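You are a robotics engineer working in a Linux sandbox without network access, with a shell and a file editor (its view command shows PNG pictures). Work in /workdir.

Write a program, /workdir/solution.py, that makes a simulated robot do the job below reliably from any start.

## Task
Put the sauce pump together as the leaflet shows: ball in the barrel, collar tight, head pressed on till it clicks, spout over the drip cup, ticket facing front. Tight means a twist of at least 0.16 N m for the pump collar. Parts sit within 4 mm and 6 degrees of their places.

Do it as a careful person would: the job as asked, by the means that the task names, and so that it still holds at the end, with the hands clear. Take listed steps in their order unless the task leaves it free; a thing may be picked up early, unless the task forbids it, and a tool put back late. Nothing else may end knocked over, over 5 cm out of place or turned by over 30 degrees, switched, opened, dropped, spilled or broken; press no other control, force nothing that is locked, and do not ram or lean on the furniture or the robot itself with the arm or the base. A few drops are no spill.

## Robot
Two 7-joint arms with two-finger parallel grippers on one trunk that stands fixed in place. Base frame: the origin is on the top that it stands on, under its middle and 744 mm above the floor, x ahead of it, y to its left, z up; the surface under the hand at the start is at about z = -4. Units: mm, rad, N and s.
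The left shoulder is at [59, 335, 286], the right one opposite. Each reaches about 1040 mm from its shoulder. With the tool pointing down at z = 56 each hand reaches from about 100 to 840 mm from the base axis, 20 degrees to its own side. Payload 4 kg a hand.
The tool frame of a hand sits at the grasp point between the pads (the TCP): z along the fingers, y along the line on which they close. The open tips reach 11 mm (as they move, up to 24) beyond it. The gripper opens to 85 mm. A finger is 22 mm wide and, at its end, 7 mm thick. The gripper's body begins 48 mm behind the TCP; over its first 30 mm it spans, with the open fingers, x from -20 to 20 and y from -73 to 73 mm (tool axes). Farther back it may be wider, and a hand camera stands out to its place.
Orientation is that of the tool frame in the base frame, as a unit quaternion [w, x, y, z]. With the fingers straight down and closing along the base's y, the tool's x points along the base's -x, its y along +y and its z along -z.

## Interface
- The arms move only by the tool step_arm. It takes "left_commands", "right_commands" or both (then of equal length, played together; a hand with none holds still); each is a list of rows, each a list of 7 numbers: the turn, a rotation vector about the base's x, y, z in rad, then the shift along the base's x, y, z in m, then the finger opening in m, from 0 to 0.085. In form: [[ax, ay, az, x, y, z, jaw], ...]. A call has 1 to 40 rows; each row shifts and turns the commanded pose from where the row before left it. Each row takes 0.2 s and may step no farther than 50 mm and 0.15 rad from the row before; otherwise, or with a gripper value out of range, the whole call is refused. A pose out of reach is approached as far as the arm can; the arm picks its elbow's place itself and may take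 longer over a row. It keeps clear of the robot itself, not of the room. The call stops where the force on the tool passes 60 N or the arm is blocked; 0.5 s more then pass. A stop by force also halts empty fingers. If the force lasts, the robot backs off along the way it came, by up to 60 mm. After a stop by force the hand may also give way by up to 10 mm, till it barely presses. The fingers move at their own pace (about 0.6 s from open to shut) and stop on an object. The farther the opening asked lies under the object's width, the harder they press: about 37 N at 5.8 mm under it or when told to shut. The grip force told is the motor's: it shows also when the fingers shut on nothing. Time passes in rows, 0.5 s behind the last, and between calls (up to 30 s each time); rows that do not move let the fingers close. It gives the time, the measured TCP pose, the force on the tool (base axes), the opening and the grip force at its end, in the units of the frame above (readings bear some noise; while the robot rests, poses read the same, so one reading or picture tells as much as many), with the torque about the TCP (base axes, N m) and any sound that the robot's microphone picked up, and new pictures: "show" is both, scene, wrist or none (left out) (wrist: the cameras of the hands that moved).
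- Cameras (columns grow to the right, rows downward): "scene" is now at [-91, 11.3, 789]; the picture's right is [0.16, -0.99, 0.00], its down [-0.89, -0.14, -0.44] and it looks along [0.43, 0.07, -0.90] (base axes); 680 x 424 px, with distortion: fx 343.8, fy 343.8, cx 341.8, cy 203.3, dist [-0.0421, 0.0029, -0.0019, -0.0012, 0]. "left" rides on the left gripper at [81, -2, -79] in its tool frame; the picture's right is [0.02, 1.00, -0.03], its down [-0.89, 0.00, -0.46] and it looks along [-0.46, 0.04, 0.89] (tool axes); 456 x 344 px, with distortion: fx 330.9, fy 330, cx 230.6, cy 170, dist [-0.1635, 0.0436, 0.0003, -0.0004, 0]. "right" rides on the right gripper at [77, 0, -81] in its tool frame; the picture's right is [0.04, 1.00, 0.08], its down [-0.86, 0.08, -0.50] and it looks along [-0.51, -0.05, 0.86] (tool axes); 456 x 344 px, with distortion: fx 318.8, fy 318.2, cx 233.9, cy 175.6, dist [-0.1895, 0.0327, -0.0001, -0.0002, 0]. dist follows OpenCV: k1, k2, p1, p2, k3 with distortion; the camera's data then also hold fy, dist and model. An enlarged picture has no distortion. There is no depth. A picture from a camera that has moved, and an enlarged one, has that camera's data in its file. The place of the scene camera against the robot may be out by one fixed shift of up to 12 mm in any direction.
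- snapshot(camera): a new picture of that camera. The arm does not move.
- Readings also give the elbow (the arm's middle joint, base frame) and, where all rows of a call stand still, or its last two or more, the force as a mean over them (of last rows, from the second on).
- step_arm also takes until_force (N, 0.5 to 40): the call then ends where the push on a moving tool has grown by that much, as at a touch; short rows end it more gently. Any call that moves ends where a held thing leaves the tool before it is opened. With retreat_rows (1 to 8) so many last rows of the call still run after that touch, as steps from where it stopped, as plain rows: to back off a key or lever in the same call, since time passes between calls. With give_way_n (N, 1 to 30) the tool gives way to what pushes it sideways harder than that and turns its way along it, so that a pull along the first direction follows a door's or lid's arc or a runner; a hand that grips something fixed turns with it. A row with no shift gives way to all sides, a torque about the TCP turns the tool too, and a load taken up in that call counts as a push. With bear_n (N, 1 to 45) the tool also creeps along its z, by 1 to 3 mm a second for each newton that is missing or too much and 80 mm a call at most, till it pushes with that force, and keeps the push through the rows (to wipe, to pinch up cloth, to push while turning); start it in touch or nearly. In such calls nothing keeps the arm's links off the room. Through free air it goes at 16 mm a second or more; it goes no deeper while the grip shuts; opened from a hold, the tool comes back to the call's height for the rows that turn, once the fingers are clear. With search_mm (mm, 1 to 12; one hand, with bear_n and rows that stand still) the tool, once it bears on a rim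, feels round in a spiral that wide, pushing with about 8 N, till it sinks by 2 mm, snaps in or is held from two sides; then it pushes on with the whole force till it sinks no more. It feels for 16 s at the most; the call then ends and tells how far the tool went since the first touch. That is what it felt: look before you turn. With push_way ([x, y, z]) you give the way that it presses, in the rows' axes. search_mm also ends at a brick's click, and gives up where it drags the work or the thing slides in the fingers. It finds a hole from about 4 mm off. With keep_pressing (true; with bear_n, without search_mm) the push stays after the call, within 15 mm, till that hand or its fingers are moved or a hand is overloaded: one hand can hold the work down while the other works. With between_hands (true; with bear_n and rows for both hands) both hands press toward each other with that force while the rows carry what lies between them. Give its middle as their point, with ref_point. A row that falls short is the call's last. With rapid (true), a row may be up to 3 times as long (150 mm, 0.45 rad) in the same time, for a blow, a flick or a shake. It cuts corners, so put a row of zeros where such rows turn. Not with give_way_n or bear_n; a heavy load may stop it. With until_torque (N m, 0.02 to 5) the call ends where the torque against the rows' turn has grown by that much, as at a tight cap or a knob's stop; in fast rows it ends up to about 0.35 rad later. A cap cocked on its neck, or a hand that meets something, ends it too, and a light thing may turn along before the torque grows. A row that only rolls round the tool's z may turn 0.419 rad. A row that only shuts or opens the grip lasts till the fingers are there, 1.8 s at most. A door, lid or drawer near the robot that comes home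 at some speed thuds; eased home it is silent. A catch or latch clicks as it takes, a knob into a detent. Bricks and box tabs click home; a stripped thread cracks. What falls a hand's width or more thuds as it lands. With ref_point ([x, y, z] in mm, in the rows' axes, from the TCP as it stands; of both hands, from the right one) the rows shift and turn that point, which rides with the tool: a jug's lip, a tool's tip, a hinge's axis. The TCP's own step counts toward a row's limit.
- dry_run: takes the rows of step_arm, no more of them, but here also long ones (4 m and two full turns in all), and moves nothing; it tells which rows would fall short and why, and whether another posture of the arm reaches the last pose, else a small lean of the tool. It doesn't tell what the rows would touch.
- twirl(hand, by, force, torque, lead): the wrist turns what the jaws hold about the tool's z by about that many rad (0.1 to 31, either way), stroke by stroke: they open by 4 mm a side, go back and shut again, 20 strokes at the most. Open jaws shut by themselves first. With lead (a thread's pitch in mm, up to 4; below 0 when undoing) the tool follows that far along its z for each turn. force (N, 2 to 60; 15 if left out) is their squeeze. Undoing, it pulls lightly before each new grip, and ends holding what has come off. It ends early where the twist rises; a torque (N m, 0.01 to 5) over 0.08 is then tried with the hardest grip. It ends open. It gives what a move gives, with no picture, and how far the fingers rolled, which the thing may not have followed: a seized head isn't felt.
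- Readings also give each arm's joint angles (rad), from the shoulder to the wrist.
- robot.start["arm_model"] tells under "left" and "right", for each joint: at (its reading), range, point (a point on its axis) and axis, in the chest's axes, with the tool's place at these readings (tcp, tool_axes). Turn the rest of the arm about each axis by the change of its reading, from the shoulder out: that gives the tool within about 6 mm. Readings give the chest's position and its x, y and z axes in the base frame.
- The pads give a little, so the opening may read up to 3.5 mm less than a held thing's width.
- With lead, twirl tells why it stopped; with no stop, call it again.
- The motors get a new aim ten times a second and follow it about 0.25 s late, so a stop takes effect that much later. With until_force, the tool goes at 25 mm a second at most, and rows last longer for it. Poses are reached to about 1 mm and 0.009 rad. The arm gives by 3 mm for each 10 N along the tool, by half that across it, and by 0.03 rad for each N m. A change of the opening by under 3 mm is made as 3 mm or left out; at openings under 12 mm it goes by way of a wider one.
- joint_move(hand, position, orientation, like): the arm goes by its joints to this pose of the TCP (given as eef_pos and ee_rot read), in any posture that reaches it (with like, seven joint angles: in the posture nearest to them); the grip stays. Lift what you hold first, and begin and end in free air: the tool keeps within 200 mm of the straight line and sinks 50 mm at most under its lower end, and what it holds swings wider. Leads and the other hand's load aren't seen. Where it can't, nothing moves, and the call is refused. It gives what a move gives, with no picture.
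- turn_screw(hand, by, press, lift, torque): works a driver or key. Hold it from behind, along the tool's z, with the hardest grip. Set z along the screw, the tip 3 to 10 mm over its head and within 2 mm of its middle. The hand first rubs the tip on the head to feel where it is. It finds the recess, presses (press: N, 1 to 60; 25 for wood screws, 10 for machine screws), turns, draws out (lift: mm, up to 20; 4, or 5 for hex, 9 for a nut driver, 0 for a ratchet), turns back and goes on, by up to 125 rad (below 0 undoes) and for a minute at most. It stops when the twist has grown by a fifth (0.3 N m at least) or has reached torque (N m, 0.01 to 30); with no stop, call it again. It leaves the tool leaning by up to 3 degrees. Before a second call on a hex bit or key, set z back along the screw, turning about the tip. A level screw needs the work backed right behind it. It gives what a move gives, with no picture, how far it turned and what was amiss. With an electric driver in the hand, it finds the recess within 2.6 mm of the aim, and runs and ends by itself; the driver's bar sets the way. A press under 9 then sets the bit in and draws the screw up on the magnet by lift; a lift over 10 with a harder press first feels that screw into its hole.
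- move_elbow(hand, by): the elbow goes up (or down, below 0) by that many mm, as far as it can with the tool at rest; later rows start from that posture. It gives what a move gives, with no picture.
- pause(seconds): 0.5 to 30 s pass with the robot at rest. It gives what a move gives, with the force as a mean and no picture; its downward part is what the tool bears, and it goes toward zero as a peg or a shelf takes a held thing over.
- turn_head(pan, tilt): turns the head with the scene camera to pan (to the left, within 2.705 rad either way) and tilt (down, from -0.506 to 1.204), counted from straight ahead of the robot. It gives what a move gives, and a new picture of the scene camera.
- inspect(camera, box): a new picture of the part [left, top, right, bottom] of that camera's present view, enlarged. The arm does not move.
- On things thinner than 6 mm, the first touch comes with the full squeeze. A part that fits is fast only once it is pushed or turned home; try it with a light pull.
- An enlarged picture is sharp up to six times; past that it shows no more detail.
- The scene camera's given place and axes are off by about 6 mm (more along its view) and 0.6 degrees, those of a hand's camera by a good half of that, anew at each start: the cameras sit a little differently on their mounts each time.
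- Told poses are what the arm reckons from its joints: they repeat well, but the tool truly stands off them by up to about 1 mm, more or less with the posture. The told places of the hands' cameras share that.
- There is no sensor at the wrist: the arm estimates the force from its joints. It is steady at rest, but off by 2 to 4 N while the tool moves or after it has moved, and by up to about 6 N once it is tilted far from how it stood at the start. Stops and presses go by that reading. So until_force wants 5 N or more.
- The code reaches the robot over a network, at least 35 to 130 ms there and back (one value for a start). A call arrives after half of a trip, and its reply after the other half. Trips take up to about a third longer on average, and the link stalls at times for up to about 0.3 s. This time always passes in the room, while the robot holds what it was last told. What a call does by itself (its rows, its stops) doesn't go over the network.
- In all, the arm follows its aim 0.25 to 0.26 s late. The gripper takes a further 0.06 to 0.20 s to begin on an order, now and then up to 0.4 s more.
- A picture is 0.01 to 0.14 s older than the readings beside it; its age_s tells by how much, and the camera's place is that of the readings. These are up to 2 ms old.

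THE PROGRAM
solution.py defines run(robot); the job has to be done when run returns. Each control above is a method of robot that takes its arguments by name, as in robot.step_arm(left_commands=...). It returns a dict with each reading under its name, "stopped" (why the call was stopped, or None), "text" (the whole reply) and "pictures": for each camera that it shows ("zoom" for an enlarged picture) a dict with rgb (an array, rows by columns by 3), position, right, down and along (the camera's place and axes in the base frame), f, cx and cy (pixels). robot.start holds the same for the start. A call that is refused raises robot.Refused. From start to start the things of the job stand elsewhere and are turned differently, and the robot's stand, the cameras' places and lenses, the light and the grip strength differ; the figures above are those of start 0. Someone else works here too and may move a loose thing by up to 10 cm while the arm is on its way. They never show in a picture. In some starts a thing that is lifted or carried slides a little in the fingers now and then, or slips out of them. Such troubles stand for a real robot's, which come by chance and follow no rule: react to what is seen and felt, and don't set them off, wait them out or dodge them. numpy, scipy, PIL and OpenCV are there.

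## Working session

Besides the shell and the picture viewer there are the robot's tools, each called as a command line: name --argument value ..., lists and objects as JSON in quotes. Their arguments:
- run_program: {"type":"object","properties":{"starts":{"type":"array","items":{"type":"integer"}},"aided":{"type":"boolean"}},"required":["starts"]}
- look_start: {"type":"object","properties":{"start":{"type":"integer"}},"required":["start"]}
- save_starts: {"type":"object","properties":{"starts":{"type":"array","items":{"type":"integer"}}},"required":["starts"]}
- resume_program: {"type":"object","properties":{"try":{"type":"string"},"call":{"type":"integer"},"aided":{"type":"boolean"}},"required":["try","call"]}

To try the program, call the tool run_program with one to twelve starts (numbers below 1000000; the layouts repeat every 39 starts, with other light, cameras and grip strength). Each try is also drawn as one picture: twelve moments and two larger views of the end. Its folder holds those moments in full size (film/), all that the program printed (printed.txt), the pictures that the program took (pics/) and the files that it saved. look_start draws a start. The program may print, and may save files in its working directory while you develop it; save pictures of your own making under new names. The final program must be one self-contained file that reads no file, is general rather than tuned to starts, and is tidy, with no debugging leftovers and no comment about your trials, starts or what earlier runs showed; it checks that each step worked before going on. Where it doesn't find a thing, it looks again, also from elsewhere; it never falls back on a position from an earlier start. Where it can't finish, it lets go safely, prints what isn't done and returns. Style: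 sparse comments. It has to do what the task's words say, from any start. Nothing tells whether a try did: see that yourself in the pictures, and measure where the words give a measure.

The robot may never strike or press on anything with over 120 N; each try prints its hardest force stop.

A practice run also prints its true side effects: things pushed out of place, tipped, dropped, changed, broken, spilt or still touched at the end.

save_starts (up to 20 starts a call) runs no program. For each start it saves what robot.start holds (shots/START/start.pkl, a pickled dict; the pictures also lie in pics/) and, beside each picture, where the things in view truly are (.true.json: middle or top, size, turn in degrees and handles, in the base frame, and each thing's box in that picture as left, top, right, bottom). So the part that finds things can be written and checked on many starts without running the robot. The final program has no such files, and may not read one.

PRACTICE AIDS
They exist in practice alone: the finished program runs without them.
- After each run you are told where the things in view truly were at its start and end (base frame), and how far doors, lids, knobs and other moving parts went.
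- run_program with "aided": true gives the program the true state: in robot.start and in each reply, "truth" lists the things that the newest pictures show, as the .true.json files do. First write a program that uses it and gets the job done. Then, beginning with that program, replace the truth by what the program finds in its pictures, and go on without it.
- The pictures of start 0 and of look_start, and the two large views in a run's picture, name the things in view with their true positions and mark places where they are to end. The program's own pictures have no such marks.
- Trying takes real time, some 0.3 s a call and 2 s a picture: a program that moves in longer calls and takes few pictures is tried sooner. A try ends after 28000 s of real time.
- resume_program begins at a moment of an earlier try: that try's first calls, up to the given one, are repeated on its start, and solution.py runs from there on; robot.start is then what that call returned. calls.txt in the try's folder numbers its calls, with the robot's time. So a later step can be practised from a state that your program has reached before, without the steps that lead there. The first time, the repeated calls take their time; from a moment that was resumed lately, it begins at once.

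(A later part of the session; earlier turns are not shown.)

```bash
cd /workdir && ls && wc -l src/* && cat resume.txt drop.json && cat build.py && cat hooks.py
```

```text
__pycache__
a.txt
ap.sh
b.txt
ba.py
ba0.pkl
ba2.py
build.py
col.pkl
dev.py
drop.json
ds.py
ed.py
ev.sh
fl.py
hooks.py
jd.py
mont.py
mv.py
neg.py
o.sh
ov.py
p_find.py
p_survey.py
pc.py
pics
probe2.py
probe_lib.py
pv.py
r.sh
resume.txt
rm.py
runs
sh.py
shots
sm.sh
solution.py
src
src_039
st.py
start0
t1.py
t10.py
t11.py
t12.py
t13.py
t14.py
t15.py
t16.py
t16b.py
t17.py
t18.py
t19.py
t2.py
t20.py
t21.py
t22.py
t23.py
t24.py
t25.py
t26.py
t27.py
t28.py
t29.py
t3.py
t30.py
t31.py
t32.py
t33.py
t34.py
t35.py
t36.py
t37.py
t4.py
t5.py
t6.py
t7.py
t8.py
t9.py
truth.py
v
   386 src/10_geometry.py
   137 src/20_models.py
   374 src/30_vision.py
   202 src/40_world.py
   241 src/50_robot.py
   169 src/55_motion.py
   296 src/60_sight.py
   107 src/70_plan.py
   447 src/80_task.py
  2359 total
040_start79/state_134.pkl:pot 040_start83/state_905.pkl:ticket 040_start94/state_743.pkl:ticket 040_start94/state_268.pkl:spring 040_start97/state_207.pkl:barrel 040_start92/state_447.pkl:collar 040_start80/state_207.pkl:pot 040_start97/state_459.pkl:ticket 040_start87/state_1036.pkl:ticket
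{"none":1}
import glob,sys
def text(extra=()):
    return ''.join(open(f).read() for f in sorted(glob.glob('/workdir/src/[0-9]*.py')))+''.join('\n'+open(f).read() for f in extra)
if __name__=='__main__':
    open('/workdir/solution.py','w').write(text(sys.argv[1:]))
import pickle,time,os,traceback
np.set_printoptions(precision=1,suppress=True,linewidth=170)
NM={'square sauce pot':'pot','sauce pot lid':'lid','pump barrel':'barrel','valve ball':'ball','pump spring':'spring','pump plunger':'plunger','drip cup':'cup','oyster sauce ticket':'ticket','pump collar':'collar','pump head':'head','ticket rest':'rest','draining board':'board','leaflet':'leaflet'}
_H=dict(t0=time.time(),t=0,calls=0,n=0,truth={})
def log(*a): print(f"[{_H['calls']} {_H['t']:.0f}s {time.time()-_H['t0']:.0f}r]",*a,file=open('o.txt','a'))
_call=Rig.call
def _c(self,name,**k):
    try: r=_call(self,name,**k)
    except Trouble as t: log('REFUSED',t); raise
    if name=='joint_move': log('JOINT',k['hand'],r[k['hand']+'_joint angles'])
    _H['calls']+=1; _H['t']=r.get('t',_H['t']); _H['rig']=self
    t=r.get('truth',[]); t=t['things'] if isinstance(t,dict) else t
    for x in t:
        if x['name'] in NM: _H['truth'][NM[x['name']]]=x
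    o={a:b for a,b in k.items() if 'commands' not in a}
    if name=='dry_run' and 'every row is in reach' not in r['text']: log('DRY',r['text'][:400].replace('\n',' '))
    if name in('step_arm','twirl') and (r.get('stopped') or r.get('heard') or o):
        s='left' if 'left_commands' in k or k.get('hand')=='left' else 'right'
        log(' ',name,s,o,'pos',r[s+'_eef_pos'],'F',r[s+'_force'],'open',r[s+'_opening'],'stop:',(r.get('stopped') or '')[:70],'heard:',r.get('heard'))
    print(_H['calls'],name,o,r['text'] if name!='inspect' else '',file=open('texts.txt','a'))
    return r
Rig.call=_c
def _overlay(pic,bodies,text=''):
    im=cv2.cvtColor(np.clip(pic.image,0,255).astype(np.uint8),cv2.COLOR_RGB2BGR)
    for b in bodies:
        if pic.shows(b):
            for p in pic.outline(b)[1]: cv2.circle(im,tuple(np.round(p*16).astype(int).tolist()),10,(0,255,0),-1,cv2.LINE_AA,4)
    k=344/im.shape[0]; im=cv2.resize(im,(int(im.shape[1]*k),344),interpolation=cv2.INTER_AREA); w=im.shape[1]; im=im[:,max(w//2-228,0):w//2+228].copy()
    cv2.putText(im,text,(2,14),0,0.5,(0,0,0),3);cv2.putText(im,text,(2,14),0,0.5,(0,255,255),1)
    return im
def _dump(f,pictures,bodies):
    B=lambda b:(b.name,b.at,b.scale)
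    pickle.dump(([dict({k:v for k,v in p.__dict__.items() if k not in('_fields','_paints','rules','robot')},image=cv2.imencode('.png',p.image.astype(np.uint8))[1],lens=(p.lens.name,p.lens.fix),screens=[B(b) for b in p.screens]) for p in pictures],[B(b) for b in bodies],{k:v for k,v in _H['rig'].readings.items() if k not in('pictures','arm_model')}),open(f,'wb'))
_fit=fit
def fit(pictures,estimates,*a,**k):
    if k.get('lenses') and not os.path.exists('cal.pkl'): _dump('cal.pkl',pictures,[e.body for e in estimates])
    return _fit(pictures,estimates,*a,**k)
_plan=plan_transfer
def plan_transfer(mover,body,seat):
    t=time.time(); p=_plan(mover,body,seat)
    log('plan',body.name,f'{time.time()-t:.1f}r',*((p.arm.side,f'cost {p.cost:.1f} grip {p.grip.cost:.1f} tilt {np.degrees(np.arccos(min(1,-p.pick[2,2]))):.0f} roll {p.arm.posture(p.pick)[3]:.1f}') if p else ('NONE',)))
    return p
_agree=agreement
def agreement(pictures,body,*a):
    s=_agree(pictures,body,*a)
    if sys._getframe(1).f_code.co_name=='fitted': return s
    _=0; _H['n']+=1; t=_H['truth'].get(body.name); os.makedirs('m',exist_ok=True)
    d=[f'{p.lens.name[0]}{p.score(body,0.5,True):.2f}/{p.score(body,0.5):.2f}@{p.share_seen(body):.1f}' for p in pictures]
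    c=(body.cloud.min(0)+body.cloud.max(0))/2
    log(f"m{_H['n']} {body.name} {s:.2f}",*d,'at',c,f'tilt {np.degrees(np.arccos(min(body.axis[2],1))):.1f}',*(('err',c-t['centre']) if t else ()))
    if pictures:
        cv2.imwrite(f"m/{_H['n']}.jpg",np.hstack([_overlay(p,[b for b in p.screens if p.subjects and b.name in p.subjects],f"{_H['n']} {body.name} {x}") for p,x in zip(pictures,d)]))
        _dump(f"m/{_H['n']}.pkl",pictures,[body])
    return s
import sys,types,glob
def _reg():
    m=types.ModuleType(Job.__module__); m.__dict__.update(Job.prepare.__globals__); sys.modules[Job.__module__]=m
Picture.__getstate__=lambda s:dict({k:v for k,v in s.__dict__.items() if k!='rules'},_fields={},_paints={},image=cv2.imencode('.png',s.image.astype(np.uint8))[1])
Picture.__setstate__=lambda s,d:s.__dict__.update(d,_fields={},_paints={},image=cv2.imdecode(d['image'],1))
Rig.__getstate__=lambda s:dict(s.__dict__,robot=None,readings={k:v for k,v in s.readings.items() if k!='pictures'})
_STOP=open('/workdir/stop.txt').read().split() if os.path.exists('/workdir/stop.txt') else []
_install=Job.install
def _i(self,step):
    _reg(); log('STEP',step.part)
    if step.part in _STOP: raise Trouble('STOP')
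    if not os.path.exists(f'state_{step.part}.pkl'): pickle.dump((self,_H['calls']),open(f'state_{step.part}.pkl','wb'))
    return _install(self,step)
Job.install=_i
_init=Job.__init__; _prepare=Job.prepare
_RESUME=open('/workdir/resume.txt').read().strip() if os.path.exists('/workdir/resume.txt') else ''
def _in(self,robot):
    if _RESUME and robot.start.get('t',1)>0:
        _reg(); j,_H['calls'],_H['only']=min(((*pickle.load(open('/workdir/runs/'+f.split(':')[0],'rb')),f.split(':')[1:]) for f in _RESUME.split()),key=lambda x:abs(x[0].rig.readings['t']-robot.start['t'])+sum(norm(a.reading('eef_pos')-robot.start.get(a.side+'_eef_pos',0)) for a in x[0].rig.arms if a.side+'_eef_pos' in robot.start))
        for s in STEPS:
            if s.part in j.done and s.part in ('barrel','plunger','collar') and s.part in j.world.bodies: j.world.join('lid',s.part,pose(s.place))
        self.__dict__.update(j.__dict__); self.rig.robot=robot; self.rig.bumps=0; self.rig.clicked=False; self.resumed=True
        for l in self.rig.lenses: l.casts=[c for c in l.casts if len(c)==3]
        self.rig.readings.update({k:v for k,v in robot.pause(seconds=0.5).items()})
        for a in self.rig.arms:
            if not is_near(a.aim,a.at,3,0.03): a.aim,a.jaw=a.at,min(max(a.opening,0),85.0)
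    else: _init(self,robot)
Job.__init__=_in
Job.prepare=lambda s:None if hasattr(s,'resumed') else _prepare(s)

import builtins
def print(*a,**k):
    if 'file' not in k: log('PRINT',*a)
    builtins.print(*a,**k)

import resource,random,json
_fin=Job.finish
def _f(self):
    _fin(self); log('END maxrss',resource.getrusage(resource.RUSAGE_SELF).ru_maxrss//1024,'cpu',round(time.process_time()))
Job.finish=_f
_DROP=json.load(open('/workdir/drop.json')) if os.path.exists('/workdir/drop.json') else {}
random=random.Random(os.urandom(8))
_settle=settle
def settle(pictures,guess):
    _H['s']=_H.get('s',0)+1; os.makedirs('m',exist_ok=True); _dump(f"m/s{_H['s']}.pkl",pictures,[guess]); t=time.process_time()
    b=_settle(pictures,guess); log(f"settle s{_H['s']} {time.process_time()-t:.0f}cpu",len(pictures)); return b
_move=Arm.move
def _m(self,poses,stride=48.0):
    if self.load and len(poses)>3 and self.load.name in _DROP and random.random()<_DROP.pop(self.load.name):
        rows=self.rows(poses,stride)[:38]; k=random.randrange(1,len(rows)); rows=rows[:k]+[r[:6]+[min(self.opening+14,85)/1000] for r in rows[k:k+1]+[[0.0]*7]]
        self.rig.call('step_arm',**{self.side+'_commands':rows}); self.aim=self.at; log('DROP',self.load.name,self.at[:3,3])
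        raise Trouble('dropped on purpose')
    return _move(self,poses,stride)
Arm.move=_m
if _DROP:
    def _assemble(self):
        broken=False
        for step in [s for s in STEPS if s.part in _H.get('only',[])] or STEPS[len(self.done):]:
            if step.part in self.done: self.done.remove(step.part)
            if broken and step.parent!='stand': continue
            try: self.install(step)
            except Trouble as t:
                log('FAIL',step.part,t); broken=True; self.check_grip(True); continue
            self.done.append(step.part)
            if step.part in ("barrel","plunger","collar"): self.world.join(step.parent,step.part,pose(step.place))
    Job.assemble=_assemble
    def print(*a,**k):
        builtins.print(*a,**k) if 'file' in k else log('PRINT',*a)
    _adv=Job.advance
    def _a(self,step):
        _reg(); pickle.dump((self,_H['calls']),open(f"state_{_H['calls']}.pkl",'wb')); return _adv(self,step)
    Job.advance=_a
```

```bash
cd /workdir && cat src/80*
```

```text
# ---------------------------------------------------------------- the job

# The leaflet's steps: the part, the thing that takes it and its place there; the heights over that place
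# at which it is lined up and from which on it is caught there; and the push in N that it is set in with.
Step = namedtuple("Step", "part parent place hover catch push")
STEPS = [
    Step("pot", "stand", (0, 0, 5.3), 90, 0, 6),
    Step("lid", "pot", (0, 0, 95.2), 25, 0, 6),
    Step("barrel", "lid", (0, 0, -85.5), 128, 0, 6),
    Step("ball", "lid", (0, 0, -25.5), 84, 0, 6),
    Step("spring", "lid", (0, 0, -10.5), 66, 0, 6),
    Step("plunger", "lid", (0, 0, 25.5), 31, 13, 18),
    Step("collar", "lid", (0, 0, 17.2), 86, 14, 6),
    Step("head", "lid", (0, 0, 82.7), 21, 5, 18),
    Step("cup", "stand", (-95, 0, 5.3), 15, 0, 6),
    Step("ticket", "stand", (-48.6, -100, 7), 24, 0, 6),
]
PARTS = [step.part for step in STEPS]
HIDDEN = "ball", "spring"
TOUCH = 6.0

Home = namedtuple("Home", "at tool")  # the poses of a part and of the tool when it was picked up


class Seat:
    """The pose that a part is to take, and the height that the fingers have to stay above."""

    def __init__(self, step, at, symmetry, rim):
        self.step, self.at, self.symmetry, self.rim = step, at, symmetry, rim

    def tool_pose(self, at, tool, jaw):
        T = at @ tool
        return shifted(T, EZ * max(0, self.rim + 1.5 - hand_model("hand", jaw).moved(T).foot))

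    def options(self, arm, tool, jaw):
        if self.step.push > TOUCH and norm(tool[:2, 3]) > 30:
            return []
        poses = [at @ tool for at in spins(self.at, self.symmetry)]
        rise = (self.tool_pose(self.at, tool, jaw) - poses[0])[:3, 3]
        return [(arm, shifted(T, rise)) for T in poses]

    def miss(self, body):
        """How far a body's top is off sideways and upward, and by what angle it is turned."""
        error = inverse(nearest_spin(self.at, body.at, self.symmetry)) @ body.at
        top = EZ * body.height
        offset = apply(error, top) - top
        return norm(offset[:2]), offset[2], norm(rotvec_of(error[:3, :3]))


class Job:
    def __init__(self, robot):
        self.rig, self.world = Rig(robot), World()
        self.mover = Mover(self.rig, self.world)
        self.sight = Sight(self.rig, self.world, self.mover)
        self.done, self.homes, self.fastened = [], {}, set()

    def seat(self, step):
        parent, place = self.world[step.parent], np.multiply(step.place, self.world.scale)
        origin, yaw = apply(parent.at, (*place[:2], parent.height)) + EZ * (place[2] - parent.height), parent.yaw
        if step.part == "head":
            yaw = heading(origin - self.seated("cup").origin)
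        rim = parent.top if step.part in (*HIDDEN, "plunger") else self.world.table
        return Seat(step, upright(origin, yaw), symmetry_of(step.part), rim)

    def loose_seat(self, name, at):
        return Seat(Step(name, None, None, 50, 0, TOUCH), at, 1, self.world.table)

    def seated(self, name):
        return Body(name, SHAPES[name], self.seat(STEPS[PARTS.index(name)]).at, self.world.scale)

    def pick(self, name, seat):
        """Takes a part, if possible in a grip that suits its seat."""
        for _ in range(5):
            body = self.world[name]
            plan = seat and plan_transfer(self.mover, body, seat) or plan_transfer(self.mover, body, None)
            if not plan:
                if is_near(self.sight.refresh(name).at, body.at, 4, 0.5):
                    self.make_room(self.world[name])
                continue
            arm, grip = plan.arm, plan.grip
            lift = EZ * (body.top + 20 - hand_model("hand", grip.jaw).moved(plan.pick).foot)
            self.mover.bring(arm, shifted(plan.pick, lift), grip.jaw)
            seen = self.sight.refresh(name)
            target = nearest_spin(seen.at, body.at, symmetry_of(name)) @ inverse(body.at) @ plan.pick
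            if is_near(shifted(target, lift), arm.aim, 5, 0.1):
                break
        else:
            raise Trouble(f"there was no way to grip the {name}")
        arm.move([shifted(target, lift)])
        if hand_model("hand", grip.width).moved(target).foot < seen.foot + 1:
            ground = shifted(target, EZ * (seen.foot - hand_model("hand", grip.jaw).moved(target).foot))
            error = EZ * np.clip(arm.lower(shifted(ground, -6 * EZ), TOUCH) - 6, -3, 3)
            target, seen = shifted(target, error), seen.moved(shifted(seen.at, error))
        if arm.lower(target, TOUCH + 2) < 2:
            arm.set_jaw(max(grip.width - 6, 0))
        if not arm.is_gripping or abs(arm.opening - grip.width) > 4:
            self.mover.failures.append((arm, target))
            arm.set_jaw(grip.jaw)
            arm.move([shifted(target, lift)], stride=15)
            raise Trouble(f"the fingers did not get hold of the {name}")
        arm.load = seen.moved(inverse(target) @ seen.at)
        self.homes[name] = Home(self.world.bodies.pop(name).at, target)
        arm.move([shifted(target, lift)], stride=12)
        return arm

    def line_up(self, arm, seat, T):
        """Holds the part over its seat, measures both, and returns the seat and the tool's pose at it."""
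        for attempt in range(5):
            at = nearest_spin(seat.at, T @ arm.load.at, seat.symmetry)
            hover = shifted(at, EZ * seat.step.hover * self.world.scale) @ inverse(arm.load.at)
            settled = attempt and is_near(hover, arm.aim, 2, 0.02 * attempt)
            if is_near(hover, shifted(arm.aim, EZ * (hover - arm.aim)[2, 3]), 10, 0.2):
                arm.move([hover], stride=15)
            else:
                self.mover.bring(arm, hover)
            if not arm.is_gripping:
                raise Trouble(f"the {arm.load.name} slipped out")
            if settled:
                return seat, seat.tool_pose(at, inverse(arm.load.at), arm.opening)
            before = arm.load.at
            self.sight.measure_held(arm, seat.step.parent)
            log('slide',(arm.load.at-before)[:3,3],np.degrees(rotvec_of(arm.load.at[:3,:3]@before[:3,:3].T)))
            if not is_near(arm.load.at, before, 40, 0.2):
                raise Trouble(f"the {arm.load.name} has turned in the fingers")
            seat = self.seat(seat.step) if seat.step.parent else seat
        raise Trouble(f"the {arm.load.name} does not line up")

    def insert(self, arm, seat, T):
        """Lowers the held part into a seat. Returns whether it has yet to fall the rest of the way."""
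        step = seat.step
        for attempt in range(3):
            seat, T = self.line_up(arm, seat, T)
            falls = seat.miss(arm.load.moved(T @ arm.load.at))[1] > 1
            bottom = T if falls else shifted(T, -5 * EZ)
            arm.lower(bottom, TOUCH)
            log('GAP',(arm.at - T)[2, 3])
            if attempt and (arm.at - T)[2, 3] > step.catch + 2:
                arm.follow([], rest=2, bear_n=TOUCH + 4 * attempt, search_mm=3, push_way=[0, 0, -1])
                bottom = shifted(arm.aim, EZ * (bottom - arm.aim)[2, 3])
                arm.lower(bottom, TOUCH)
            gap = (arm.at - T)[2, 3]
            if step.push > TOUCH:
                arm.push(bottom, step.push + 5 * attempt)
                with suppress(Trouble):
                    self.sight.measure_held(arm, step.parent)
                gap = 0 if self.rig.clicked else seat.miss(arm.held)[1]
            if gap <= step.catch + 2:
                return falls
            arm.rise(8)
        raise Trouble(f"the {step.part} does not go in")

    def deliver(self, arm, seat):
        """Puts the held part into a seat, or aside if this grip does not allow that."""
        for gap in 14, 6:
            jaw = max(arm.opening + gap, 12.5)
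            T = self.mover.best_pose(seat.options(arm, inverse(arm.load.at), arm.opening), jaw)[2]
            if T is not None:
                falls = self.insert(arm, seat, T)
                body = self.let_go(arm, jaw)
                if falls:
                    self.world.put(body.moved(nearest_spin(seat.at, body.at, 0)))
                return
        if arm.load.name == "ticket" and abs(arm.load.at[2, 0]) > 0.96 and seat.step.parent:
            self.deliver(self.hand_over(arm, seat), seat)
        else:
            self.set_down(arm, seat)

    def hand_over(self, giver, seat):
        """Passes the ticket, held flat by its edges, to the other hand, which takes it by its faces."""
        taker, = (arm for arm in self.rig.arms if arm is not giver)
        hold, jaw, top = HOLDS["ticket"][0], 18.0, unit(EZ - giver.sign * EY)
        tips = pose(EZ * (hold.floor + 2) * self.world.scale, turn(EX * hold.lean[0]) @ turn(EZ * PI / 2))
        grips = spins(tips @ pose(EZ * fingertip(hold.width), DOWN), 2)
        grips = [grip for grip in grips if self.mover.best_pose(seat.options(taker, grip, hold.width), jaw)[1]] or grips

        def grip_at(at):
            return self.mover.best_pose([(taker, at @ grip) for grip in grips], jaw)[2]

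        for _ in range(2):
            face = top * (1, 1, -1) * np.sign(giver.load.at[2, 0])
            places = [pose(spot + z * EZ, np.c_[face, np.cross(top, face), top])
                      for spot in self.world.free_spots(20) for z in (200, 300)]
            self.mover.visit([(giver, at @ inverse(giver.load.at)) for at in places if grip_at(at) is not None], giver.opening)
            self.sight.measure_held(giver, None)
            if giver.held.axis[2] > 0:
                break
        T = grip_at(giver.held.at)
        if T is None:
            raise Trouble("the other hand cannot take it over")
        self.mover.travel(taker, T @ on(0, 0, -45), jaw)
        if taker.lower(T, TOUCH + 2) < 2:
            taker.set_jaw(0)
        if not taker.is_gripping:
            taker.set_jaw(jaw)
            taker.draw_back(30)
            raise Trouble("the other hand did not get hold of it")
        taker.load, giver.load = giver.held.moved(inverse(taker.at) @ giver.held.at), None
        giver.set_jaw(giver.opening + 14)
        giver.draw_back(40)
        return taker

    def set_down(self, arm, seat=None):
        """Lowers the held part onto a free place, if possible one from where it can be taken to its seat."""
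        load, jaw, options = arm.load, max(arm.opening + 12, 12.5), []
        body = load.moved(self.homes[load.name].tool @ load.at if load.name in SLENDER else pose(R=righted(load)))
        centred = shifted(body.at, -np.r_[body.middle[:2], body.foot])
        spots = self.world.free_spots(body.reach + 20)
        for at in [at @ centred for spot in spots for at in spins(pose(spot), 8)]:
            T = at @ inverse(load.at)
            option = arm, shifted(T, EZ * max(self.world.table + 1.2 - hand_model("hand", jaw).moved(T).foot, 0))
            if self.mover.best_pose([option], jaw, limit=6)[1]:
                options.append(option)
                if seat and len(options) < 16 and plan_transfer(self.mover, load.moved(at), seat):
                    options = [option]
                    break
        _, T = self.mover.visit(options, jaw, lift=30)
        arm.lower(shifted(T, -2 * EZ), TOUCH)
        self.sight.refresh(self.let_go(arm, jaw).name)

    def let_go(self, arm, jaw):
        body, arm.load = arm.held, None
        self.world.put(body)
        arm.set_jaw(jaw)
        arm.draw_back(max(body.top + 20 - arm.bodies()[0].foot, 20))
        return body

    def put_back(self, arm):
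        """Gets rid of a held part: where it stood before, on a free place, or straight down."""
        name = arm.load.name
        with suppress(Trouble):
            self.deliver(arm, self.loose_seat(name, self.homes[name].at))
        if arm.load:
            with suppress(Trouble):
                self.set_down(arm)
        if arm.load:
            arm.lower(shifted(arm.aim, EZ * (self.world.table - arm.held.foot)), TOUCH)
            self.let_go(arm, arm.opening + 12)

    def from_above(self, at, symmetry, opening, jaw, ignored, lift):
        """Brings a hand straight over a pose. Returns it and the tool pose that puts its fingertips there."""
        poses = [spin @ pose(EZ * fingertip(opening), DOWN) for spin in spins(at, symmetry)]
        return self.mover.visit(list(itertools.product(self.rig.arms, poses)), jaw, ignored, lift)

    def straddle(self, body, at):
        """Sets the open fingers round a part of the pump that is to be turned about an upright pose."""
        hold = HOLDS[body.name][0]
        width, tips = hold.width * body.scale, shifted(at, EZ * hold.floor * body.scale)
        arm, T = self.from_above(tips, 2 * symmetry_of(body.name), width, width + 16, [body.name, "lid"], 35)
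        if arm.lower(T, TOUCH + 2) > 2:
            arm.rise(35)
            raise Trouble(f"the fingers met something on their way to the {body.name}")
        return arm, width

    def tighten(self, collar):
        arm, _ = self.straddle(collar, pose(collar.origin))
        reply = self.rig.call("twirl", hand=arm.side, by=24, force=25, torque=0.4, lead=4)
        arm.aim, arm.samples, arm.jaw = arm.at, 1, min(arm.opening, 85.0)
        if "rose to the torque" in reply["text"]:
            self.fastened.add("collar")
        arm.rise(40)
        self.sight.update(self.world["lid"])

    def press(self, body, seat):
        """Presses a part home from the top with shut fingertips."""
        arm, T = self.from_above(shifted(seat.at, EZ * (body.top - seat.at[2, 3])), 0, 0, 0, [body.name], 20)
        bottom = shifted(T, EZ * (seat.at[2, 3] + body.height - body.top - 5))
        arm.lower(bottom, TOUCH)
        arm.push(bottom, 44)
        arm.move([shifted(T, 25 * EZ)], stride=15)
        arm.set_jaw(60)
        if body.name == "head" and not (self.rig.clicked or "head" in self.fastened):
            raise Trouble("it did not click")

    def put_fingers_on(self, body, places, way):
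        """Sets shut fingertips on a body, if a hand can go on a given way from one of the places. Returns that hand."""
        poses = [at @ pose(EZ * fingertip(0), DOWN) for at in places]
        options = [(arm, T) for arm, T in itertools.product(self.rig.arms, poses)
                   if all(self.mover.best_pose([(arm, shifted(T, share * way))], 0, [body.name])[1] for share in (0, 1, 0.5))]
        if not options:
            return None
        arm, T = self.mover.visit(options, 0, [body.name], 15)
        arm.lower(shifted(T, EZ * (body.foot - body.top)), TOUCH)
        return arm

    def drag(self, body):
        """Tries to slide a part under the fingertips to where there is more room, or to roll it as far as they reach."""
        ways = self.world.ways_out(body, self.rig.fixtures)
        if rolls(body):
            ways = [unit(way) * stroke for stroke in (32, 16) for way in ways]
        for way, leans in itertools.product(ways, ([0], both(0.45))):
            spot = body.middle - unit(way) * min(norm(way) / 2 - 8, 0.35 * (body.top - body.foot))
            places = [at @ pose(R=turn(EY * lean)) @ on(15 * lean, 0) for lean in leans
                      for at in spins(upright((*spot[:2], body.top), heading(way)), 2 if rolls(body) else 12)]
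            if arm := self.put_fingers_on(body, places, way):
                arm.follow([shifted(arm.aim, way)], stride=3, bear_n=TOUCH, push_way=[0, 0, -1])
                self.world.put(body.moved(shifted(body.at, way / (2 if rolls(body) else 1))))
                return arm
        return None

    def topple(self, pot):
        """Tries to tip a fallen pot toward standing, over a lower edge, with the fingertips on the edge above it."""
        for way in self.world.ways_over(pot, self.rig.fixtures):
            edge = upright((*(pot.middle + way * pot.height / 2)[:2], pot.top), heading(way))
            arc = [pot.height * (np.sin(angle) * way + (np.cos(angle) - 1) * EZ) for angle in np.arange(1, 11) / 10]
            if arm := self.put_fingers_on(pot, spins(edge, 2), arc[-1] + 45 * way):
                arm.follow([shifted(arm.aim, shift) for shift in arc], stride=4, bear_n=TOUCH)
                arm.lower(shifted(arm.aim, 45 * way), 2 * TOUCH)
                return arm
        return None

    def make_room(self, body):
        """Shifts a part that cannot be gripped as it lies."""
        arm = body.name == "pot" and body.axis[2] < 0.3 and self.topple(body) or self.drag(body)
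        if not arm:
            raise Trouble(f"no hand can get at the {body.name}")
        arm.rise(body.top + 20 - arm.bodies()[0].foot)
        self.mover.park(arm)
        if not self.sight.update(self.world[body.name], Sight.CLEAR):
            self.sight.search(body.name)

    def swivel(self, head, angle):
        arm, width = self.straddle(head, upright(head.origin, head.yaw))
        arm.set_jaw(width - 3)
        arm.move([pose(arm.aim[:3, 3], turn(EZ * angle) @ arm.aim[:3, :3])])
        arm.set_jaw(width + 16)
        arm.rise(40)

    def clear_way(self, step):
        """Puts aside the loose parts that lie where this one has to go."""
        ghost = self.seated(step.part)
        blockers = [body for body in self.world.without(step.part, *self.done) if step.parent == "stand"
                    and body.name in PARTS and ghost.clearance(body.cloud * (1, 1, 0) + EZ * ghost.foot) < 4]
        for body in sorted(blockers, key=lambda body: not plan_transfer(self.mover, body, None)):
            self.set_down(self.pick(body.name, None))

    def locate(self, step):
        """Where a part is. One that was put in its seat or lost on the way is looked for there first."""
        name, seat = step.part, self.seat(step)
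        body, seated = self.world.bodies.get(name), self.seated(name)
        if body and seat.miss(body)[0] > 15:
            return body
        if name in HIDDEN:
            if name in self.sight.contents(self.seated("barrel")):
                self.world.put(seated)
                return seated
        elif body:
            return self.sight.refresh(name)
        elif name in self.homes:
            for height in sorted({0, 0.7 * step.catch}):
                if self.sight.update(seated.moved(shifted(seated.at, height * EZ)), Sight.SURE):
                    return self.world[name]
        return self.sight.search(name)

    def advance(self, step):
        """Does the next thing that a step needs. Returns whether it is complete."""
        name = step.part
        for arm in self.rig.arms:
            if arm.load and arm.load.name == name:
                self.deliver(arm, self.seat(step))
            elif arm.load:
                self.set_down(arm)
        body, seat = self.locate(step), self.seat(step)
        aside, above, angle = seat.miss(body)
        log('miss',name,round(aside,1),round(above,1),round(np.degrees(angle),1))
        askew = wrap(heading(seat.at[:3, 0]) - body.yaw)
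        caught = step.catch and aside < 12 and body.axis[2] > 0.98 and -12 < above < step.catch + 3
        if caught and self.rig.clicked:
            self.fastened.add(name)
        if not caught and (aside > 3.5 or angle > 0.075 or abs(above) > 3.5):
            self.sight.check([part for part in PARTS if part != name and part not in self.done])
            self.clear_way(step)
            self.deliver(self.pick(name, seat), seat)
        elif name == "collar" and (above > 3 or name not in self.fastened):
            self.tighten(body)
        elif caught and (above > 5 if name in self.fastened else above > 3.5 or name == "head"):
            self.press(body, seat)
        elif name == "head" and abs(askew) > 0.05:
            self.swivel(body, askew)
        else:
            self.world.put(body.moved(shifted(body.at, -above * EZ)))
            return True
        return False

    def install(self, step):
        troubles = []
        for _ in range(14):
            try:
                if self.advance(step):
                    return
            except Trouble as trouble:
                print(f"Trouble with the {step.part}: {trouble}.")
                troubles.append(str(trouble))
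                self.check_grip(give_up=len(troubles) % 3 == 0)
                if troubles.count(troubles[-1]) == (2 if isinstance(trouble, Missing) else 4):
                    break
        raise Trouble(f"the {step.part} could not be put in its place")

    def check_grip(self, give_up):
        for arm in self.rig.arms:
            if arm.load:
                arm.set_jaw(arm.jaw)
                if not arm.is_gripping:
                    arm.load = None
                elif give_up:
                    with suppress(Trouble):
                        self.put_back(arm)

    def prepare(self):
        self.rig.turn_head(0.0, 1.02)
        self.sight.calibrate(self.sight.survey())
        self.sight.find(["board", "pot", "lid", "barrel", "collar", "head", "cup", "ticket", "plunger", "spring", "ball"],
                        self.sight.survey())
        if "ticket" in self.world.bodies:
            ticket = self.world["ticket"]
            under = upright((*ticket.origin[:2], self.world.table), ticket.yaw)
            self.sight.update(Body("rest", SHAPES["rest"], under, self.world.scale))

    def assemble(self):
        for step in STEPS[len(self.done):]:
            self.install(step)
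            self.done.append(step.part)
            if step.part in ("barrel", "plunger", "collar"):
                self.world.join(step.parent, step.part, pose(step.place))
        for step in reversed(STEPS[PARTS.index("head"):]):
            self.mover.park_all()
            self.done.remove(step.part)
            self.install(step)
            self.done.append(step.part)

    def finish(self):
        """Sets down whatever a hand still holds and takes both hands away."""
        with suppress(Trouble, Unsafe):
            self.check_grip(give_up=True)
        for arm in self.rig.arms:
            with suppress(Trouble, Unsafe):
                self.mover.park(arm)


def run(robot):
    job = Job(robot)
    try:
        job.prepare()
        job.assemble()
    except (Trouble, Unsafe) as trouble:
        print(f"Stopped because {trouble}. Not done: {', '.join(part for part in PARTS if part not in job.done)}.")
    finally:
        job.finish()
```

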